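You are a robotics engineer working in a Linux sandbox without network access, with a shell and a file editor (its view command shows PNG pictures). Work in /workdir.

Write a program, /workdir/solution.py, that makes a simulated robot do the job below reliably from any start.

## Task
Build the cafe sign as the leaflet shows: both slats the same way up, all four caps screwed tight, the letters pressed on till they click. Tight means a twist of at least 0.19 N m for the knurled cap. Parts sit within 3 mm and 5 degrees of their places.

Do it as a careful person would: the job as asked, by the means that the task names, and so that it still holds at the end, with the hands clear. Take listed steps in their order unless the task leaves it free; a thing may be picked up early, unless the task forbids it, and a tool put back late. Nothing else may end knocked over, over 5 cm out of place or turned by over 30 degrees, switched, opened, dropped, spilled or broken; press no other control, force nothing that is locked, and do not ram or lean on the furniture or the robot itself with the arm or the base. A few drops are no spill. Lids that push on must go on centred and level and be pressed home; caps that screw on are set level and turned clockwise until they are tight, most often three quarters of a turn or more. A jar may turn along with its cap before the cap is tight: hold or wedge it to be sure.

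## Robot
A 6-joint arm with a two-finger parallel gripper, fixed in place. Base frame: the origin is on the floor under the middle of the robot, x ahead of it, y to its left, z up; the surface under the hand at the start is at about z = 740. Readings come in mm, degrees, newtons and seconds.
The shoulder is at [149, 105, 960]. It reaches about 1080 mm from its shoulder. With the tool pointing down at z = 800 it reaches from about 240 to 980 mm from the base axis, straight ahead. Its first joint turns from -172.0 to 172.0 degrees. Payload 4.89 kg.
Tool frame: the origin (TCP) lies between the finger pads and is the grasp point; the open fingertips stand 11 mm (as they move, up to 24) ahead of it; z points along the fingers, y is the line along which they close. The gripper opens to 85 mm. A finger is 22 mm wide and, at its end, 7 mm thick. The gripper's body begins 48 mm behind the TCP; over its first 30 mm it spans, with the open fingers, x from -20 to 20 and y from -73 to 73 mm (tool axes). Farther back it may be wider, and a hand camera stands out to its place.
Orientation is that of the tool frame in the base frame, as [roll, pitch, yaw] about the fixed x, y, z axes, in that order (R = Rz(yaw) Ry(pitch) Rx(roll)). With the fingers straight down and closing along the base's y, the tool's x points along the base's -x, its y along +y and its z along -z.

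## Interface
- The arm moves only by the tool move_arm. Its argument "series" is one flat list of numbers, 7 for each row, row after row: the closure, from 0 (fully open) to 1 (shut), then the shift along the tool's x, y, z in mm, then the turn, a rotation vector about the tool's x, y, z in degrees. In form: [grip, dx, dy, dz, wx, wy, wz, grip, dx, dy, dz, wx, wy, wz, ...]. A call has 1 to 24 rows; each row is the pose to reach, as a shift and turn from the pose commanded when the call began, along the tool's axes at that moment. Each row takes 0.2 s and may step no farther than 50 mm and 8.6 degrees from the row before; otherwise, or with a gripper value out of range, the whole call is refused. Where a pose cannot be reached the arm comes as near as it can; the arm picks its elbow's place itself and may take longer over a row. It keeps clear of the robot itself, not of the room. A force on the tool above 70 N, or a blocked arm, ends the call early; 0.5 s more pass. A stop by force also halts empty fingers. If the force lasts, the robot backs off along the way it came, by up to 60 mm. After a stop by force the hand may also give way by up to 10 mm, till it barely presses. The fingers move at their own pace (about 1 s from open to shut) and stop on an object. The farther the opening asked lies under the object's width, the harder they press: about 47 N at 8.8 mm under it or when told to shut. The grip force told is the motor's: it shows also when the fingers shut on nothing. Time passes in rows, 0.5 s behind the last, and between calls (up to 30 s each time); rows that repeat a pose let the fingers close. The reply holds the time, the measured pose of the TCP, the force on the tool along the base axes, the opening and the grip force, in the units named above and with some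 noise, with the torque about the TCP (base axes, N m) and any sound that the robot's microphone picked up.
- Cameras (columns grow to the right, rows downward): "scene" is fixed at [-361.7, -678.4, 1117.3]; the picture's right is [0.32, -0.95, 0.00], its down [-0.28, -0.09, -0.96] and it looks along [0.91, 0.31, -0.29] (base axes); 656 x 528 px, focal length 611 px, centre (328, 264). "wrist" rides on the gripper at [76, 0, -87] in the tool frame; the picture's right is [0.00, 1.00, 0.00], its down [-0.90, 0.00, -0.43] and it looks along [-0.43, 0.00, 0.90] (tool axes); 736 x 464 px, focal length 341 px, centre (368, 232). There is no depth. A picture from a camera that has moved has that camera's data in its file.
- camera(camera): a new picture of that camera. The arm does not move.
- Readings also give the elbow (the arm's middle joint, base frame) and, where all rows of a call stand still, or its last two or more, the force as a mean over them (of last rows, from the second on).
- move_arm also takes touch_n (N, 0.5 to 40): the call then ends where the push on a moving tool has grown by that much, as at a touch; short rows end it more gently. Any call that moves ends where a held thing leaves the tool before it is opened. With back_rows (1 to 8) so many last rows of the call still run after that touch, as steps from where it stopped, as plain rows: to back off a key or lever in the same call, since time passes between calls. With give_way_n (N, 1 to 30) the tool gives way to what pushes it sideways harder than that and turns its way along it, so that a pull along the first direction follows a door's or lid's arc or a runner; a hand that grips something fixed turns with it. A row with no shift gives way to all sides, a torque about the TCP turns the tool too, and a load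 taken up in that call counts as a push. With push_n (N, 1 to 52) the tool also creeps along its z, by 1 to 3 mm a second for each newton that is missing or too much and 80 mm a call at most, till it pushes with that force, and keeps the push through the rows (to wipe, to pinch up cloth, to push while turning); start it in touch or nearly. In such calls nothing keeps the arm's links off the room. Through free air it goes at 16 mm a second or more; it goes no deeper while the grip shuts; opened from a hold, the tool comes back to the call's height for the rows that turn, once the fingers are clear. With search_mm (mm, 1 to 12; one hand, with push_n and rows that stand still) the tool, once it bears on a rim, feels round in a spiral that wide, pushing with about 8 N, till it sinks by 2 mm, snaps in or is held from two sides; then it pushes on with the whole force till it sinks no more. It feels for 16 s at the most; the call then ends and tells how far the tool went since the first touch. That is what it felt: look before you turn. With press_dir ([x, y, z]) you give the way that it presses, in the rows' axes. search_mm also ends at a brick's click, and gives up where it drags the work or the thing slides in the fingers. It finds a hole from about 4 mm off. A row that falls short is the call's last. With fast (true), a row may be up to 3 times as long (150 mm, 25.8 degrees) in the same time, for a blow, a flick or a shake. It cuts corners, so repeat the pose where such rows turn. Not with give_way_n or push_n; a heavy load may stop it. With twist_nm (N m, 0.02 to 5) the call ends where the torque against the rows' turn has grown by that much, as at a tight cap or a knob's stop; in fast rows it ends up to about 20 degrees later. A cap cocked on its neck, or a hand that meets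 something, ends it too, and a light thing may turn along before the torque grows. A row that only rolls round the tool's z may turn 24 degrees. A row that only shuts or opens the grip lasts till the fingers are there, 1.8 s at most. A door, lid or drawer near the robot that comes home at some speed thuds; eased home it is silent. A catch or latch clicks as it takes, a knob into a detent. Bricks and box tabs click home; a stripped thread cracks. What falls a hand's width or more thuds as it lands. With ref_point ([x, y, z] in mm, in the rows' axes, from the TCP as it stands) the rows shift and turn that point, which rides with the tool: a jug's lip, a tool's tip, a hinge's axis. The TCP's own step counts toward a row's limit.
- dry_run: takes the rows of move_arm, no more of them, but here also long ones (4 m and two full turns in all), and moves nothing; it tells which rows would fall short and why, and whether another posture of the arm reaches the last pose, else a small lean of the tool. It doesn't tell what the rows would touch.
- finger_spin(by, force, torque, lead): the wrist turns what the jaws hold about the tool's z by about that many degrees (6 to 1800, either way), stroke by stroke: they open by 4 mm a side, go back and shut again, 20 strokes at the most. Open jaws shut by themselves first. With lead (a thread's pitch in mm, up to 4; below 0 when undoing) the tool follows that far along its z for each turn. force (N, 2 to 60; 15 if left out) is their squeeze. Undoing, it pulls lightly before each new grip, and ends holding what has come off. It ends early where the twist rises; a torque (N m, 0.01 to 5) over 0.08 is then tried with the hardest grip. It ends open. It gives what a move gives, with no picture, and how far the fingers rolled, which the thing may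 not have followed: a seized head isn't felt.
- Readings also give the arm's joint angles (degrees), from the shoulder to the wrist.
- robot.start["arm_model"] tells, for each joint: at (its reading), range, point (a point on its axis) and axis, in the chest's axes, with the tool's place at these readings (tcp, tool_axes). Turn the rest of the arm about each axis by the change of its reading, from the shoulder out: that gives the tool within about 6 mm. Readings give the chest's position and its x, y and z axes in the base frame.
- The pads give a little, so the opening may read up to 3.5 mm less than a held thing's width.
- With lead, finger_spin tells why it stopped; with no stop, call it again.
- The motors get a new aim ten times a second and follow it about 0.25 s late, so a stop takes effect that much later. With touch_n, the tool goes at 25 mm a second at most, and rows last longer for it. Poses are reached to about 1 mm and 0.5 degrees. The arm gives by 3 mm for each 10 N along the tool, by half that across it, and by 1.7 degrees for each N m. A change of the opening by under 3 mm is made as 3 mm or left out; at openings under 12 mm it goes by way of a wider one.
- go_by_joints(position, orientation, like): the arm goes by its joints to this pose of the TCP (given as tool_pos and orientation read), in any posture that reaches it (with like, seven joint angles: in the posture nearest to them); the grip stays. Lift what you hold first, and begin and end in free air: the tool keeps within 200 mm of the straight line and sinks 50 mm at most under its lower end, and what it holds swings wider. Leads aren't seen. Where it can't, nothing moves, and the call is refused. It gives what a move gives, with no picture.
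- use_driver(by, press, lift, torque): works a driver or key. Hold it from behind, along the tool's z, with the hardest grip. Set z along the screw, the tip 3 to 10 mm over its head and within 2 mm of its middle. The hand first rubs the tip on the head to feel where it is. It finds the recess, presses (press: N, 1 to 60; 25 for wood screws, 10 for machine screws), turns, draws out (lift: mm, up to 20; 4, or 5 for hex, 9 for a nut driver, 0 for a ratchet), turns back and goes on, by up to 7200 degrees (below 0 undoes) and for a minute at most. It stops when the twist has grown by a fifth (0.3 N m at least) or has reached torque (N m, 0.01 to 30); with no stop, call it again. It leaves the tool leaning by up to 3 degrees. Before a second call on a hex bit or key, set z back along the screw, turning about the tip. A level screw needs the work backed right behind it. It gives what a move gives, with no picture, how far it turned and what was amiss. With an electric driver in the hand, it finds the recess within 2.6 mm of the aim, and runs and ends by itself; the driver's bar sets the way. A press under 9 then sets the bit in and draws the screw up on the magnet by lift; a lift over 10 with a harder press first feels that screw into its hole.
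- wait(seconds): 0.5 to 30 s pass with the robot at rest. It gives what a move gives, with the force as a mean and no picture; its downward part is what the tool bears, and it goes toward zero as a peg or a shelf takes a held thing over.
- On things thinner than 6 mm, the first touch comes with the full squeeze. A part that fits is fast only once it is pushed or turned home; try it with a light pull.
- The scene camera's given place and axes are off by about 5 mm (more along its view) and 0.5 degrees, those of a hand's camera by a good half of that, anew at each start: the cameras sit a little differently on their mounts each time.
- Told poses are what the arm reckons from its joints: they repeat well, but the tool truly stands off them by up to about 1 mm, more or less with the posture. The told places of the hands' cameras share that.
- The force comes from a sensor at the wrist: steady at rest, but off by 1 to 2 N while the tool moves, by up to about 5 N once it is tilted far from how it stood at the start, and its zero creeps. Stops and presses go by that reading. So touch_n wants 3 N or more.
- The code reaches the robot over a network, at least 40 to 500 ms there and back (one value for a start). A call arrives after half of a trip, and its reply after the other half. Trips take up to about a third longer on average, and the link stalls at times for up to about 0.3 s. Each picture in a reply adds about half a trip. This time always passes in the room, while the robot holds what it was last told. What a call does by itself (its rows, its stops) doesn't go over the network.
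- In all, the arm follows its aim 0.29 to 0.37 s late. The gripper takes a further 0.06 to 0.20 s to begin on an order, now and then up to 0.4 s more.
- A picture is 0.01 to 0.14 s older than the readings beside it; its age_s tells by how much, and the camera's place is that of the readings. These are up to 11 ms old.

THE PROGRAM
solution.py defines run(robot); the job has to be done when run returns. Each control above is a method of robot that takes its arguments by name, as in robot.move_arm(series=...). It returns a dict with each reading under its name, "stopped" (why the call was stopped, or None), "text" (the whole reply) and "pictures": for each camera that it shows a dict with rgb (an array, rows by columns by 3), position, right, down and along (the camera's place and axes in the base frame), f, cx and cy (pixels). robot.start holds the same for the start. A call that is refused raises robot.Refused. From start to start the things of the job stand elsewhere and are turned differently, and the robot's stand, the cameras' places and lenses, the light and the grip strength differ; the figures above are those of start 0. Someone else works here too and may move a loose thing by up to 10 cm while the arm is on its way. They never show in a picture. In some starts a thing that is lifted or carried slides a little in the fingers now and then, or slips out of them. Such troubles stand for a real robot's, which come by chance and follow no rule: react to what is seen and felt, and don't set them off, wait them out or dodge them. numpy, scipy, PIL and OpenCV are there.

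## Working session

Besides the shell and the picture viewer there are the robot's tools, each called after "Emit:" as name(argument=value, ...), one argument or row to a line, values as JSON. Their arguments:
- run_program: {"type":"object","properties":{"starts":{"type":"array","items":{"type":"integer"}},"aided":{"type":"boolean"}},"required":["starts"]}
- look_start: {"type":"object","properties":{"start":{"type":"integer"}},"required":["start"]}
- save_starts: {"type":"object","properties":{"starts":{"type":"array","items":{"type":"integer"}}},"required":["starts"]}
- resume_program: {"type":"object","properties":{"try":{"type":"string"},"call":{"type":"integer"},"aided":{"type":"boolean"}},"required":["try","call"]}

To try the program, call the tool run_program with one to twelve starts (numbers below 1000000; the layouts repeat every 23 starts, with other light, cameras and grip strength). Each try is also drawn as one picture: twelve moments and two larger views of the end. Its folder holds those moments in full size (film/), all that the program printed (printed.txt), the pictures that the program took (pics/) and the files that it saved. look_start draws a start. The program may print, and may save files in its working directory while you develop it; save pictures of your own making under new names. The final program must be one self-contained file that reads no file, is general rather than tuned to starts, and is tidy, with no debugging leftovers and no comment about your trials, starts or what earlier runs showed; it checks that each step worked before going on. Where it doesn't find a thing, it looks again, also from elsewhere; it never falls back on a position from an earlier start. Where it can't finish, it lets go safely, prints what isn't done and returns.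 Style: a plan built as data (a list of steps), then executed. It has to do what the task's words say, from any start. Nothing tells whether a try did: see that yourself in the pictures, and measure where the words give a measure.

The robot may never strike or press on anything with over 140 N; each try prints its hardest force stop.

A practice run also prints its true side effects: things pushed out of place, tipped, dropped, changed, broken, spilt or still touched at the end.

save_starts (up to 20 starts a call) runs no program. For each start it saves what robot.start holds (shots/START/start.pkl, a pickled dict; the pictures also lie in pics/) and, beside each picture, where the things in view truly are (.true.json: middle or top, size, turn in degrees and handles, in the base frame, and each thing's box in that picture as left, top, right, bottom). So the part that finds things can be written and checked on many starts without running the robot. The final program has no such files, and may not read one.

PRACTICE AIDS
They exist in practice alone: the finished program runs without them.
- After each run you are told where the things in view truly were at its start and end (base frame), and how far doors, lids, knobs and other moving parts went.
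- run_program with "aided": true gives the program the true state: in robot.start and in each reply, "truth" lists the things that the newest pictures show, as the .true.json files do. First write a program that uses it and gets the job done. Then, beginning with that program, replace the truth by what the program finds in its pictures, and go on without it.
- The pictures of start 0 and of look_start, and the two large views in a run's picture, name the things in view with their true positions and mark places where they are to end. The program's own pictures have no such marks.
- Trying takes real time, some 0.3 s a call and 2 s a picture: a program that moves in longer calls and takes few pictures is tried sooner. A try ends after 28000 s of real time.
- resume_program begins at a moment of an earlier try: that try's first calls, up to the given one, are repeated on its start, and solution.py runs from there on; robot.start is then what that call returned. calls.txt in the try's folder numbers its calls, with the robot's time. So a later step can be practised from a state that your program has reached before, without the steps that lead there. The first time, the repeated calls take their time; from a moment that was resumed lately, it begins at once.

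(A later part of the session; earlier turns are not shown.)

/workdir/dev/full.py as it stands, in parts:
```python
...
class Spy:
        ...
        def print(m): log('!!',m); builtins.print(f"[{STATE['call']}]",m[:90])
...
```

Emit:
run_program(
  starts=[230,231,232,233,234,235,236,237,238,239,240,241],
)

```text
start 230: the program ran to its end; ended at 1282 s after 584 calls; force stops 0; side effects: none; picture: runs/032_start230/film.png
truly, at the start (base frame, mm): sign backboard middle [591.0, -164.0, 766.0], turned 141.0 degrees; sign spacer middle [320.0, -617.0, 750.0], turned 9.0 degrees; sign spacer middle [472.0, -697.0, 750.0], turned -65.0 degrees; sign spacer middle [672.0, -602.0, 750.0], turned -158.0 degrees; sign spacer middle [414.0, -613.0, 750.0], turned 94.0 degrees; teal arrow slat middle [973.0, -119.0, 758.0], turned -42.0 degrees; white letter slat middle [868.0, -154.0, 761.0], turned -47.0 degrees; knurled cap middle [222.0, -598.0, 748.0], turned -147.0 degrees; knurled cap middle [387.0, -521.0, 748.0], turned -158.0 degrees; knurled cap middle [525.0, -740.0, 748.0], turned -148.0 degrees; knurled cap middle [439.0, -564.0, 748.0], turned -50.0 degrees; raised f letter middle [280.0, -715.0, 747.0], turned 169.0 degrees; raised e letter middle [547.0, -339.0, 747.0], turned 43.0 degrees; raised c letter middle [814.0, -332.0, 747.0], turned 170.0 degrees; raised a letter middle [497.0, -425.0, 747.0], turned -21.0 degrees
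truly, at the end (base frame, mm): sign backboard middle [586.0, -166.0, 766.0], turned 138.0 degrees; teal arrow slat middle [559.0, -196.0, 780.0], turned -42.0 degrees; white letter slat middle [613.0, -137.0, 783.0], turned -42.0 degrees; knurled cap middle [659.0, -286.0, 791.0], turned -58.0 degrees; knurled cap middle [713.0, -227.0, 791.0], turned 142.0 degrees; knurled cap middle [458.0, -106.0, 791.0], turned -95.0 degrees; knurled cap middle [512.0, -46.0, 791.0], turned -45.0 degrees; raised f letter middle [631.0, -154.0, 790.0], turned -43.0 degrees; raised e letter middle [668.0, -187.0, 790.0], turned -42.0 degrees; raised c letter middle [557.0, -86.0, 790.0], turned -42.0 degrees; raised a letter middle [594.0, -120.0, 790.0], turned -42.0 degrees
The sign is built.

start 231: the program ran to its end; ended at 1194 s after 655 calls; force stops 0; side effects: none; picture: runs/032_start231/film.png
truly, at the start (base frame, mm): sign backboard middle [309.0, 597.0, 766.0], turned -128.0 degrees; sign spacer middle [791.0, 340.0, 750.0], turned 160.0 degrees; sign spacer middle [553.0, 343.0, 750.0], turned 95.0 degrees; sign spacer middle [697.0, 267.0, 750.0], turned -15.0 degrees; sign spacer middle [611.0, 549.0, 750.0], turned -72.0 degrees; teal arrow slat middle [158.0, 870.0, 758.0], turned 43.0 degrees; white letter slat middle [237.0, 814.0, 761.0], turned 42.0 degrees; knurled cap middle [464.0, 434.0, 748.0], turned 79.0 degrees; knurled cap middle [409.0, 304.0, 748.0], turned 129.0 degrees; knurled cap middle [455.0, 373.0, 748.0], turned -28.0 degrees; knurled cap middle [551.0, 414.0, 748.0], turned -49.0 degrees; raised f letter middle [771.0, 579.0, 747.0], turned -120.0 degrees; raised e letter middle [732.0, 385.0, 747.0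], turned -58.0 degrees; raised c letter middle [794.0, 410.0, 747.0], turned -45.0 degrees; raised a letter middle [639.0, 463.0, 747.0], turned 147.0 degrees
truly, at the end (base frame, mm): sign backboard middle [310.0, 596.0, 766.0], turned -128.0 degrees; sign spacer middle [258.0, 465.0, 768.0], turned -169.0 degrees; sign spacer middle [362.0, 727.0, 768.0], turned 73.0 degrees; sign spacer middle [195.0, 515.0, 768.0], turned 27.0 degrees; sign spacer middle [426.0, 676.0, 768.0], turned -4.0 degrees; teal arrow slat middle [342.0, 572.0, 780.0], turned 52.0 degrees; white letter slat middle [279.0, 621.0, 783.0], turned 52.0 degrees; knurled cap middle [425.0, 677.0, 791.0], turned 129.0 degrees; knurled cap middle [258.0, 465.0, 791.0], turned 131.0 degrees; knurled cap middle [362.0, 727.0, 791.0], turned -82.0 degrees; knurled cap middle [195.0, 515.0, 791.0], turned -86.0 degrees; raised f letter middle [294.0, 641.0, 790.0], turned 52.0 degrees; raised e letter middle [325.0, 680.0, 790.0], turned 52.0 degrees; raised c letter middle [232.0, 562.0, 790.0], turned 51.0 degrees; raised a letter middle [263.0, 602.0, 790.0], turned 52.0 degrees
Setback: the fingers did not get the cap
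The sign is built.

start 232: the program ran to its end; ended at 1364 s after 766 calls; force stops 0; side effects: none; picture: runs/032_start232/film.png
truly, at the start (base frame, mm): sign backboard middle [588.0, 699.0, 766.0], turned 124.0 degrees; sign spacer middle [674.0, 482.0, 750.0], turned -150.0 degrees; sign spacer middle [806.0, 553.0, 750.0], turned 126.0 degrees; sign spacer middle [908.0, 351.0, 750.0], turned -173.0 degrees; sign spacer middle [643.0, 245.0, 750.0], turned -22.0 degrees; teal arrow slat middle [294.0, 866.0, 758.0], turned 44.0 degrees; white letter slat middle [352.0, 807.0, 761.0], turned 48.0 degrees; knurled cap middle [915.0, 249.0, 748.0], turned -55.0 degrees; knurled cap middle [796.0, 494.0, 748.0], turned -37.0 degrees; knurled cap middle [797.0, 288.0, 748.0], turned 15.0 degrees; knurled cap middle [802.0, 435.0, 748.0], turned 118.0 degrees; raised f letter middle [915.0, 537.0, 747.0], turned 66.0 degrees; raised e letter middle [471.0, 483.0, 747.0], turned 100.0 degrees; raised c letter middle [609.0, 412.0, 747.0], turned -161.0 degrees; raised a letter middle [817.0, 356.0, 747.0], turned -42.0 degrees
truly, at the end (base frame, mm): sign backboard middle [560.0, 661.0, 766.0], turned 135.0 degrees; sign spacer middle [684.0, 593.0, 768.0], turned -50.0 degrees; sign spacer middle [626.0, 537.0, 768.0], turned -151.0 degrees; teal arrow slat middle [532.0, 632.0, 780.0], turned -45.0 degrees; white letter slat middle [588.0, 689.0, 783.0], turned -45.0 degrees; knurled cap middle [683.0, 593.0, 791.0], turned -35.0 degrees; knurled cap middle [626.0, 537.0, 791.0], turned -34.0 degrees; knurled cap middle [494.0, 785.0, 791.0], turned -79.0 degrees; knurled cap middle [437.0, 729.0, 791.0], turned 137.0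 degrees; raised f letter middle [605.0, 671.0, 790.0], turned -45.0 degrees; raised e letter middle [641.0, 636.0, 790.0], turned -45.0 degrees; raised c letter middle [535.0, 743.0, 790.0], turned -45.0 degrees; raised a letter middle [570.0, 707.0, 790.0], turned -45.0 degrees
Setback: the fingers did not get the spacer
The sign is built.

start 233: the program ran to its end; ended at 1450 s after 727 calls; force stops 0; side effects: none; picture: runs/032_start233/film.png
truly, at the start (base frame, mm): sign backboard middle [639.0, 97.0, 766.0], turned -95.0 degrees; sign spacer middle [812.0, -53.0, 750.0], turned -131.0 degrees; sign spacer middle [498.0, -82.0, 750.0], turned -5.0 degrees; sign spacer middle [543.0, -260.0, 750.0], turned 168.0 degrees; sign spacer middle [713.0, -209.0, 750.0], turned -73.0 degrees; teal arrow slat middle [700.0, 444.0, 758.0], turned 2.0 degrees; white letter slat middle [707.0, 361.0, 761.0], turned 4.0 degrees; knurled cap middle [518.0, -392.0, 748.0], turned 133.0 degrees; knurled cap middle [428.0, -125.0, 748.0], turned -53.0 degrees; knurled cap middle [936.0, -135.0, 748.0], turned 90.0 degrees; knurled cap middle [568.0, -319.0, 748.0], turned -130.0 degrees; raised f letter middle [627.0, -397.0, 747.0], turned -176.0 degrees; raised e letter middle [780.0, 78.0, 747.0], turned 54.0 degrees; raised c letter middle [855.0, 42.0, 747.0], turned -153.0 degrees; raised a letter middle [819.0, -249.0, 747.0], turned 93.0 degrees
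truly, at the end (base frame, mm): sign backboard middle [634.0, 98.0, 766.0], turned -94.0 degrees; sign spacer middle [603.0, 235.0, 768.0], turned -124.0 degrees; sign spacer middle [683.0, 230.0, 768.0], turned -26.0 degrees; sign spacer middle [585.0, -34.0, 768.0], turned -162.0 degrees; sign spacer middle [665.0, -40.0, 768.0], turned -8.0 degrees; teal arrow slat middle [593.0, 100.0, 780.0], turned -94.0 degrees; white letter slat middle [674.0, 95.0, 783.0], turned -94.0 degrees; knurled cap middle [683.0, 230.0, 791.0], turned 135.0 degrees; knurled cap middle [585.0, -34.0, 791.0], turned -31.0 degrees; knurled cap middle [664.0, -39.0, 791.0], turned 90.0 degrees; knurled cap middle [603.0, 236.0, 791.0], turned -89.0 degrees; raised f letter middle [672.0, 70.0, 791.0], turned -94.0 degrees; raised e letter middle [669.0, 21.0, 791.0], turned -94.0 degrees; raised c letter middle [679.0, 170.0, 791.0], turned -94.0 degrees; raised a letter middle [676.0, 120.0, 791.0], turned -94.0 degrees
Setback: the white slat does not go down on to its seat
The sign is built.

start 234: the program ran to its end; ended at 1362 s after 655 calls; force stops 0; side effects: none; picture: runs/032_start234/film.png
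truly, at the start (base frame, mm): sign backboard middle [517.0, 677.0, 766.0], turned -55.0 degrees; sign spacer middle [451.0, 411.0, 750.0], turned -156.0 degrees; sign spacer middle [824.0, 301.0, 750.0], turned -95.0 degrees; sign spacer middle [856.0, 337.0, 750.0], turned -138.0 degrees; sign spacer middle [356.0, 557.0, 750.0], turned 141.0 degrees; teal arrow slat middle [245.0, 891.0, 758.0], turned 46.0 degrees; white letter slat middle [325.0, 845.0, 761.0], turned 41.0 degrees; knurled cap middle [656.0, 427.0, 748.0], turned -68.0 degrees; knurled cap middle [715.0, 267.0, 748.0], turned 99.0 degrees; knurled cap middle [732.0, 348.0, 748.0], turned 123.0 degrees; knurled cap middle [882.0, 505.0, 748.0], turned 177.0 degrees; raised f letter middle [471.0, 255.0, 747.0], turned 126.0 degrees; raised e letter middle [375.0, 381.0, 747.0], turned -21.0 degrees; raised c letter middle [804.0, 389.0, 747.0], turned -121.0 degrees; raised a letter middle [742.0, 477.0, 747.0], turned -128.0 degrees
truly, at the end (base frame, mm): sign backboard middle [515.0, 664.0, 766.0], turned -56.0 degrees; sign spacer middle [624.0, 574.0, 768.0], turned -34.0 degrees; sign spacer middle [556.0, 530.0, 768.0], turned -108.0 degrees; teal arrow slat middle [483.0, 642.0, 780.0], turned -56.0 degrees; white letter slat middle [549.0, 687.0, 783.0], turned -56.0 degrees; knurled cap middle [623.0, 574.0, 791.0], turned -69.0 degrees; knurled cap middle [407.0, 754.0, 791.0], turned 41.0 degrees; knurled cap middle [473.0, 799.0, 791.0], turned 21.0 degrees; knurled cap middle [557.0, 530.0, 791.0], turned 150.0 degrees; raised f letter middle [562.0, 666.0, 790.0], turned -56.0 degrees; raised e letter middle [590.0, 624.0, 790.0], turned -56.0 degrees; raised c letter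 middle [507.0, 749.0, 790.0], turned -56.0 degrees; raised a letter middle [535.0, 707.0, 790.0], turned -56.0 degrees
The sign is built.

start 235: the program ran to its end; ended at 1180 s after 611 calls; force stops 0; side effects: none; picture: runs/032_start235/film.png
truly, at the start (base frame, mm): sign backboard middle [599.0, 202.0, 766.0], turned -9.0 degrees; sign spacer middle [555.0, -284.0, 750.0], turned 44.0 degrees; sign spacer middle [868.0, 88.0, 750.0], turned -124.0 degrees; sign spacer middle [923.0, 9.0, 750.0], turned -170.0 degrees; sign spacer middle [608.0, 33.0, 750.0], turned 62.0 degrees; teal arrow slat middle [701.0, 546.0, 758.0], turned -3.0 degrees; white letter slat middle [725.0, 460.0, 761.0], turned -2.0 degrees; knurled cap middle [690.0, -143.0, 748.0], turned -9.0 degrees; knurled cap middle [516.0, 2.0, 748.0], turned 114.0 degrees; knurled cap middle [640.0, -54.0, 748.0], turned 4.0 degrees; knurled cap middle [953.0, -39.0, 748.0], turned -21.0 degrees; raised f letter middle [670.0, 47.0, 747.0], turned 87.0 degrees; raised e letter middle [744.0, -66.0, 747.0], turned 153.0 degrees; raised c letter middle [800.0, 49.0, 747.0], turned -138.0 degrees; raised a letter middle [523.0, -185.0, 747.0], turned 95.0 degrees
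truly, at the end (base frame, mm): sign backboard middle [596.0, 201.0, 766.0], turned -10.0 degrees; sign spacer middle [457.0, 185.0, 768.0], turned 119.0 degrees; sign spacer middle [470.0, 263.0, 768.0], turned 61.0 degrees; teal arrow slat middle [589.0, 162.0, 780.0], turned -10.0 degrees; white letter slat middle [604.0, 240.0, 783.0], turned -10.0 degrees; knurled cap middle [723.0, 139.0, 791.0], turned 35.0 degrees; knurled cap middle [470.0, 263.0, 791.0], turned 65.0 degrees; knurled cap middle [457.0, 185.0, 791.0], turned 32.0 degrees; knurled cap middle [736.0, 218.0, 791.0], turned -105.0 degrees; raised f letter middle [628.0, 236.0, 790.0], turned -10.0 degrees; raised e letter middle [678.0, 228.0, 790.0], turned -10.0 degrees; raised c letter middle [530.0, 253.0, 790.0], turned -10.0 degrees; raised a letter middle [579.0, 245.0, 790.0], turned -10.0 degrees
The sign is built.

start 236: the program ran to its end; ended at 1248 s after 618 calls; force stops 0; side effects: none; picture: runs/032_start236/film.png
truly, at the start (base frame, mm): sign backboard middle [638.0, 330.0, 766.0], turned -171.0 degrees; sign spacer middle [538.0, -261.0, 750.0], turned 80.0 degrees; sign spacer middle [460.0, -210.0, 750.0], turned 126.0 degrees; sign spacer middle [866.0, -14.0, 750.0], turned 152.0 degrees; sign spacer middle [421.0, 158.0, 750.0], turned 175.0 degrees; teal arrow slat middle [645.0, 607.0, 758.0], turned -3.0 degrees; white letter slat middle [653.0, 512.0, 761.0], turned 5.0 degrees; knurled cap middle [634.0, 104.0, 748.0], turned 103.0 degrees; knurled cap middle [652.0, -121.0, 748.0], turned -2.0 degrees; knurled cap middle [577.0, 148.0, 748.0], turned -171.0 degrees; knurled cap middle [718.0, 90.0, 748.0], turned -92.0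 degrees; raised f letter middle [780.0, 76.0, 747.0], turned -146.0 degrees; raised e letter middle [636.0, -69.0, 747.0], turned 69.0 degrees; raised c letter middle [446.0, -138.0, 747.0], turned -44.0 degrees; raised a letter middle [507.0, 79.0, 747.0], turned -1.0 degrees
truly, at the end (base frame, mm): sign backboard middle [638.0, 328.0, 766.0], turned -171.0 degrees; sign spacer middle [498.0, 347.0, 768.0], turned 128.0 degrees; sign spacer middle [511.0, 268.0, 768.0], turned 174.0 degrees; sign spacer middle [777.0, 310.0, 768.0], turned -147.0 degrees; sign spacer middle [765.0, 390.0, 768.0], turned 126.0 degrees; teal arrow slat middle [644.0, 290.0, 780.0], turned 9.0 degrees; white letter slat middle [632.0, 368.0, 783.0], turned 9.0 degrees; knurled cap middle [498.0, 347.0, 791.0], turned 108.0 degrees; knurled cap middle [777.0, 310.0, 791.0], turned 80.0 degrees; knurled cap middle [765.0, 389.0, 791.0], turned 120.0 degrees; knurled cap middle [510.0, 268.0, 791.0], turned -51.0 degrees; raised f letter middle [657.0, 372.0, 791.0], turned 9.0 degrees; raised e letter middle [706.0, 379.0, 790.0], turned 9.0 degrees; raised c letter middle [558.0, 356.0, 791.0], turned 9.0 degrees; raised a letter middle [607.0, 364.0, 791.0], turned 9.0 degrees
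Setback: the fingers did not get the spacer
The sign is built.

start 237: the program ran to its end; ended at 1345 s after 687 calls; force stops 0; side effects: none; picture: runs/032_start237/film.png
truly, at the start (base frame, mm): sign backboard middle [417.0, 565.0, 766.0], turned 6.0 degrees; sign spacer middle [756.0, 322.0, 750.0], turned -166.0 degrees; sign spacer middle [944.0, 592.0, 750.0], turned -49.0 degrees; sign spacer middle [499.0, 296.0, 750.0], turned 172.0 degrees; sign spacer middle [524.0, 347.0, 750.0], turned 148.0 degrees; teal arrow slat middle [274.0, 920.0, 758.0], turned 44.0 degrees; white letter slat middle [332.0, 833.0, 761.0], turned 42.0 degrees; knurled cap middle [608.0, 377.0, 748.0], turned 156.0 degrees; knurled cap middle [704.0, 449.0, 748.0], turned -6.0 degrees; knurled cap middle [699.0, 534.0, 748.0], turned 155.0 degrees; knurled cap middle [833.0, 600.0, 748.0], turned -171.0 degrees; raised f letter middle [650.0, 298.0, 747.0], turned 58.0 degrees; raised e letter middle [800.0, 477.0, 747.0], turned 124.0 degrees; raised c letter middle [626.0, 701.0, 747.0], turned 161.0 degrees; raised a letter middle [760.0, 423.0, 747.0], turned -120.0 degrees
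truly, at the end (base frame, mm): sign backboard middle [416.0, 558.0, 766.0], turned 5.0 degrees; sign spacer middle [285.0, 507.0, 768.0], turned -116.0 degrees; sign spacer middle [554.0, 531.0, 768.0], turned -12.0 degrees; sign spacer middle [279.0, 587.0, 768.0], turned -152.0 degrees; teal arrow slat middle [419.0, 519.0, 780.0], turned 5.0 degrees; white letter slat middle [413.0, 598.0, 783.0], turned 5.0 degrees; knurled cap middle [278.0, 586.0, 791.0], turned 112.0 degrees; knurled cap middle [285.0, 507.0, 791.0], turned -1.0 degrees; knurled cap middle [547.0, 610.0, 791.0], turned 68.0 degrees; knurled cap middle [554.0, 530.0, 791.0], turned -161.0 degrees; raised f letter middle [438.0, 600.0, 791.0], turned 5.0 degrees; raised e letter middle [487.0, 604.0, 791.0], turned 5.0 degrees; raised c letter middle [338.0, 592.0, 790.0], turned 4.0 degrees; raised a letter middle [388.0, 596.0, 790.0], turned 5.0 degrees
The sign is built.

start 238: the program ran to its end; ended at 1140 s after 608 calls; force stops 0; side effects: none; picture: runs/032_start238/film.png
truly, at the start (base frame, mm): sign backboard middle [549.0, 552.0, 766.0], turned -46.0 degrees; sign spacer middle [890.0, 408.0, 750.0], turned -101.0 degrees; sign spacer middle [736.0, 232.0, 750.0], turned -76.0 degrees; sign spacer middle [936.0, 254.0, 750.0], turned -167.0 degrees; sign spacer middle [524.0, 306.0, 750.0], turned 42.0 degrees; teal arrow slat middle [318.0, 813.0, 758.0], turned 45.0 degrees; white letter slat middle [390.0, 780.0, 761.0], turned 48.0 degrees; knurled cap middle [762.0, 428.0, 748.0], turned 137.0 degrees; knurled cap middle [666.0, 231.0, 748.0], turned -112.0 degrees; knurled cap middle [822.0, 274.0, 748.0], turned 21.0 degrees; knurled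 cap middle [758.0, 192.0, 748.0], turned 122.0 degrees; raised f letter middle [811.0, 387.0, 747.0], turned -170.0 degrees; raised e letter middle [475.0, 405.0, 747.0], turned -122.0 degrees; raised c letter middle [654.0, 626.0, 747.0], turned 134.0 degrees; raised a letter middle [474.0, 276.0, 747.0], turned -18.0 degrees
truly, at the end (base frame, mm): sign backboard middle [547.0, 553.0, 766.0], turned -46.0 degrees; sign spacer middle [669.0, 483.0, 768.0], turned 22.0 degrees; sign spacer middle [613.0, 428.0, 768.0], turned -133.0 degrees; teal arrow slat middle [518.0, 524.0, 780.0], turned -46.0 degrees; white letter slat middle [575.0, 581.0, 783.0], turned -46.0 degrees; knurled cap middle [424.0, 622.0, 791.0], turned 152.0 degrees; knurled cap middle [482.0, 677.0, 791.0], turned 176.0 degrees; knurled cap middle [669.0, 483.0, 791.0], turned 98.0 degrees; knurled cap middle [612.0, 428.0, 791.0], turned 143.0 degrees; raised f letter middle [593.0, 563.0, 791.0], turned -46.0 degrees; raised e letter middle [627.0, 527.0, 791.0], turned -46.0 degrees; raised c letter middle [523.0, 635.0, 790.0], turned -46.0 degrees; raised a letter middle [558.0, 599.0, 791.0], turned -46.0 degrees
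The sign is built.

start 239: the program ran to its end; ended at 1234 s after 632 calls; force stops 0; side effects: none; picture: runs/032_start239/film.png
truly, at the start (base frame, mm): sign backboard middle [403.0, 627.0, 766.0], turned -136.0 degrees; sign spacer middle [694.0, 272.0, 750.0], turned 155.0 degrees; sign spacer middle [627.0, 705.0, 750.0], turned 20.0 degrees; sign spacer middle [564.0, 513.0, 750.0], turned 114.0 degrees; sign spacer middle [590.0, 449.0, 750.0], turned 139.0 degrees; teal arrow slat middle [320.0, 946.0, 758.0], turned 42.0 degrees; white letter slat middle [365.0, 878.0, 761.0], turned 44.0 degrees; knurled cap middle [408.0, 468.0, 748.0], turned -138.0 degrees; knurled cap middle [816.0, 273.0, 748.0], turned -114.0 degrees; knurled cap middle [855.0, 329.0, 748.0], turned -7.0 degrees; knurled cap middle [472.0, 447.0, 748.0], turned -109.0 degrees; raised f letter middle [845.0, 605.0, 747.0], turned -140.0 degrees; raised e letter middle [803.0, 521.0, 747.0], turned -8.0 degrees; raised c letter middle [733.0, 376.0, 747.0], turned 132.0 degrees; raised a letter middle [650.0, 359.0, 747.0], turned 123.0 degrees
truly, at the end (base frame, mm): sign backboard middle [404.0, 627.0, 766.0], turned -136.0 degrees; sign spacer middle [335.0, 503.0, 768.0], turned 127.0 degrees; sign spacer middle [529.0, 692.0, 768.0], turned -158.0 degrees; teal arrow slat middle [432.0, 598.0, 780.0], turned 44.0 degrees; white letter slat middle [377.0, 656.0, 783.0], turned 44.0 degrees; knurled cap middle [335.0, 504.0, 791.0], turned 142.0 degrees; knurled cap middle [473.0, 749.0, 791.0], turned -176.0 degrees; knurled cap middle [279.0, 561.0, 791.0], turned -11.0 degrees; knurled cap middle [529.0, 692.0, 791.0], turned -61.0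 degrees; raised f letter middle [395.0, 673.0, 790.0], turned 44.0 degrees; raised e letter middle [431.0, 708.0, 790.0], turned 44.0 degrees; raised c letter middle [323.0, 603.0, 790.0], turned 44.0 degrees; raised a letter middle [359.0, 638.0, 790.0], turned 44.0 degrees
The sign is built.

start 240: the program ran to its end; ended at 1576 s after 695 calls; force stops 0; side effects: none; picture: runs/032_start240/film.png
truly, at the start (base frame, mm): sign backboard middle [360.0, 486.0, 766.0], turned -152.0 degrees; sign spacer middle [571.0, 623.0, 750.0], turned -14.0 degrees; sign spacer middle [621.0, 345.0, 750.0], turned -77.0 degrees; sign spacer middle [489.0, 319.0, 750.0], turned 78.0 degrees; sign spacer middle [561.0, 319.0, 750.0], turned 87.0 degrees; teal arrow slat middle [224.0, 830.0, 758.0], turned 42.0 degrees; white letter slat middle [267.0, 762.0, 761.0], turned 44.0 degrees; knurled cap middle [473.0, 241.0, 748.0], turned 156.0 degrees; knurled cap middle [676.0, 158.0, 748.0], turned -123.0 degrees; knurled cap middle [702.0, 269.0, 748.0], turned -177.0 degrees; knurled cap middle [509.0, 399.0, 748.0], turned -109.0 degrees; raised f letter middle [417.0, 193.0, 747.0], turned -35.0 degrees; raised e letter middle [616.0, 276.0, 747.0], turned -32.0 degrees; raised c letter middle [632.0, 553.0, 747.0], turned 65.0 degrees; raised a letter middle [731.0, 562.0, 747.0], turned -162.0 degrees
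truly, at the end (base frame, mm): sign backboard middle [359.0, 486.0, 766.0], turned -153.0 degrees; sign spacer middle [461.0, 583.0, 768.0], turned -66.0 degrees; sign spacer middle [498.0, 513.0, 768.0], turned -40.0 degrees; sign spacer middle [258.0, 388.0, 768.0], turned 136.0 degrees; teal arrow slat middle [378.0, 451.0, 780.0], turned 27.0 degrees; white letter slat middle [342.0, 522.0, 783.0], turned 27.0 degrees; knurled cap middle [498.0, 513.0, 791.0], turned -153.0 degrees; knurled cap middle [258.0, 388.0, 791.0], turned -55.0 degrees; knurled cap middle [221.0, 459.0, 791.0], turned 69.0 degrees; knurled cap middle [461.0, 584.0, 791.0], turned 128.0 degrees; raised f letter middle [364.0, 533.0, 790.0], turned 27.0 degrees; raised e letter middle [408.0, 556.0, 790.0], turned 27.0 degrees; raised c letter middle [275.0, 487.0, 790.0], turned 27.0 degrees; raised a letter middle [319.0, 510.0, 790.0], turned 27.0 degrees
Setback: the arm was stopped on its way (stopped in row 8: the held thing left the tool; the commanded pose is now the measured one)
Setback: the fingers did not get the spacer
The sign is built.

start 241: the program ran to its end; ended at 1621 s after 741 calls; force stops 0; side effects: none; picture: runs/032_start241/film.png
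truly, at the start (base frame, mm): sign backboard middle [672.0, 672.0, 766.0], turned -37.0 degrees; sign spacer middle [951.0, 300.0, 750.0], turned -48.0 degrees; sign spacer middle [814.0, 275.0, 750.0], turned 0.0 degrees; sign spacer middle [474.0, 529.0, 750.0], turned 25.0 degrees; sign spacer middle [691.0, 327.0, 750.0], turned -137.0 degrees; teal arrow slat middle [380.0, 884.0, 758.0], turned 45.0 degrees; white letter slat middle [419.0, 812.0, 761.0], turned 47.0 degrees; knurled cap middle [521.0, 614.0, 748.0], turned -114.0 degrees; knurled cap middle [763.0, 379.0, 748.0], turned -1.0 degrees; knurled cap middle [874.0, 398.0, 748.0], turned -123.0 degrees; knurled cap middle [853.0, 504.0, 748.0], turned 105.0 degrees; raised f letter middle [679.0, 258.0, 747.0], turned -27.0 degrees; raised e letter middle [763.0, 212.0, 747.0], turned -122.0 degrees; raised c letter middle [618.0, 411.0, 747.0], turned -99.0 degrees; raised a letter middle [897.0, 170.0, 747.0], turned 71.0 degrees
truly, at the end (base frame, mm): sign backboard middle [617.0, 616.0, 766.0], turned -48.0 degrees; sign spacer middle [677.0, 490.0, 768.0], turned -17.0 degrees; sign spacer middle [737.0, 543.0, 768.0], turned 71.0 degrees; teal arrow slat middle [586.0, 590.0, 780.0], turned -48.0 degrees; white letter slat middle [646.0, 643.0, 783.0], turned -48.0 degrees; knurled cap middle [677.0, 489.0, 791.0], turned -60.0 degrees; knurled cap middle [737.0, 543.0, 791.0], turned 59.0 degrees; knurled cap middle [557.0, 744.0, 791.0], turned 178.0 degrees; knurled cap middle [497.0, 690.0, 791.0], turned 111.0 degrees; raised f letter middle [662.0, 625.0, 791.0], turned -48.0 degrees; raised e letter middle [696.0, 587.0, 791.0], turned -48.0 degrees; raised c letter middle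 [596.0, 699.0, 790.0], turned -48.0 degrees; raised a letter middle [629.0, 662.0, 790.0], turned -48.0 degrees
The sign is built.
```

```bash
cd /workdir; ls runs/032_start230/film; python3 -c "
import cv2; im=cv2.imread('runs/032_start230/film.png'); print(im.shape); cv2.imwrite('dev/a.jpg',cv2.resize(im,None,fx=1300/im.shape[1],fy=1300/im.shape[1],interpolation=cv2.INTER_AREA))"
```

```text
00_0s.png
01_33s.png
02_88s.png
03_127s.png
04_198s.png
05_282s.png
06_450s.png
07_627s.png
08_785s.png
09_924s.png
10_1141s.png
11_1282s.png
(1000, 1280, 3)
```

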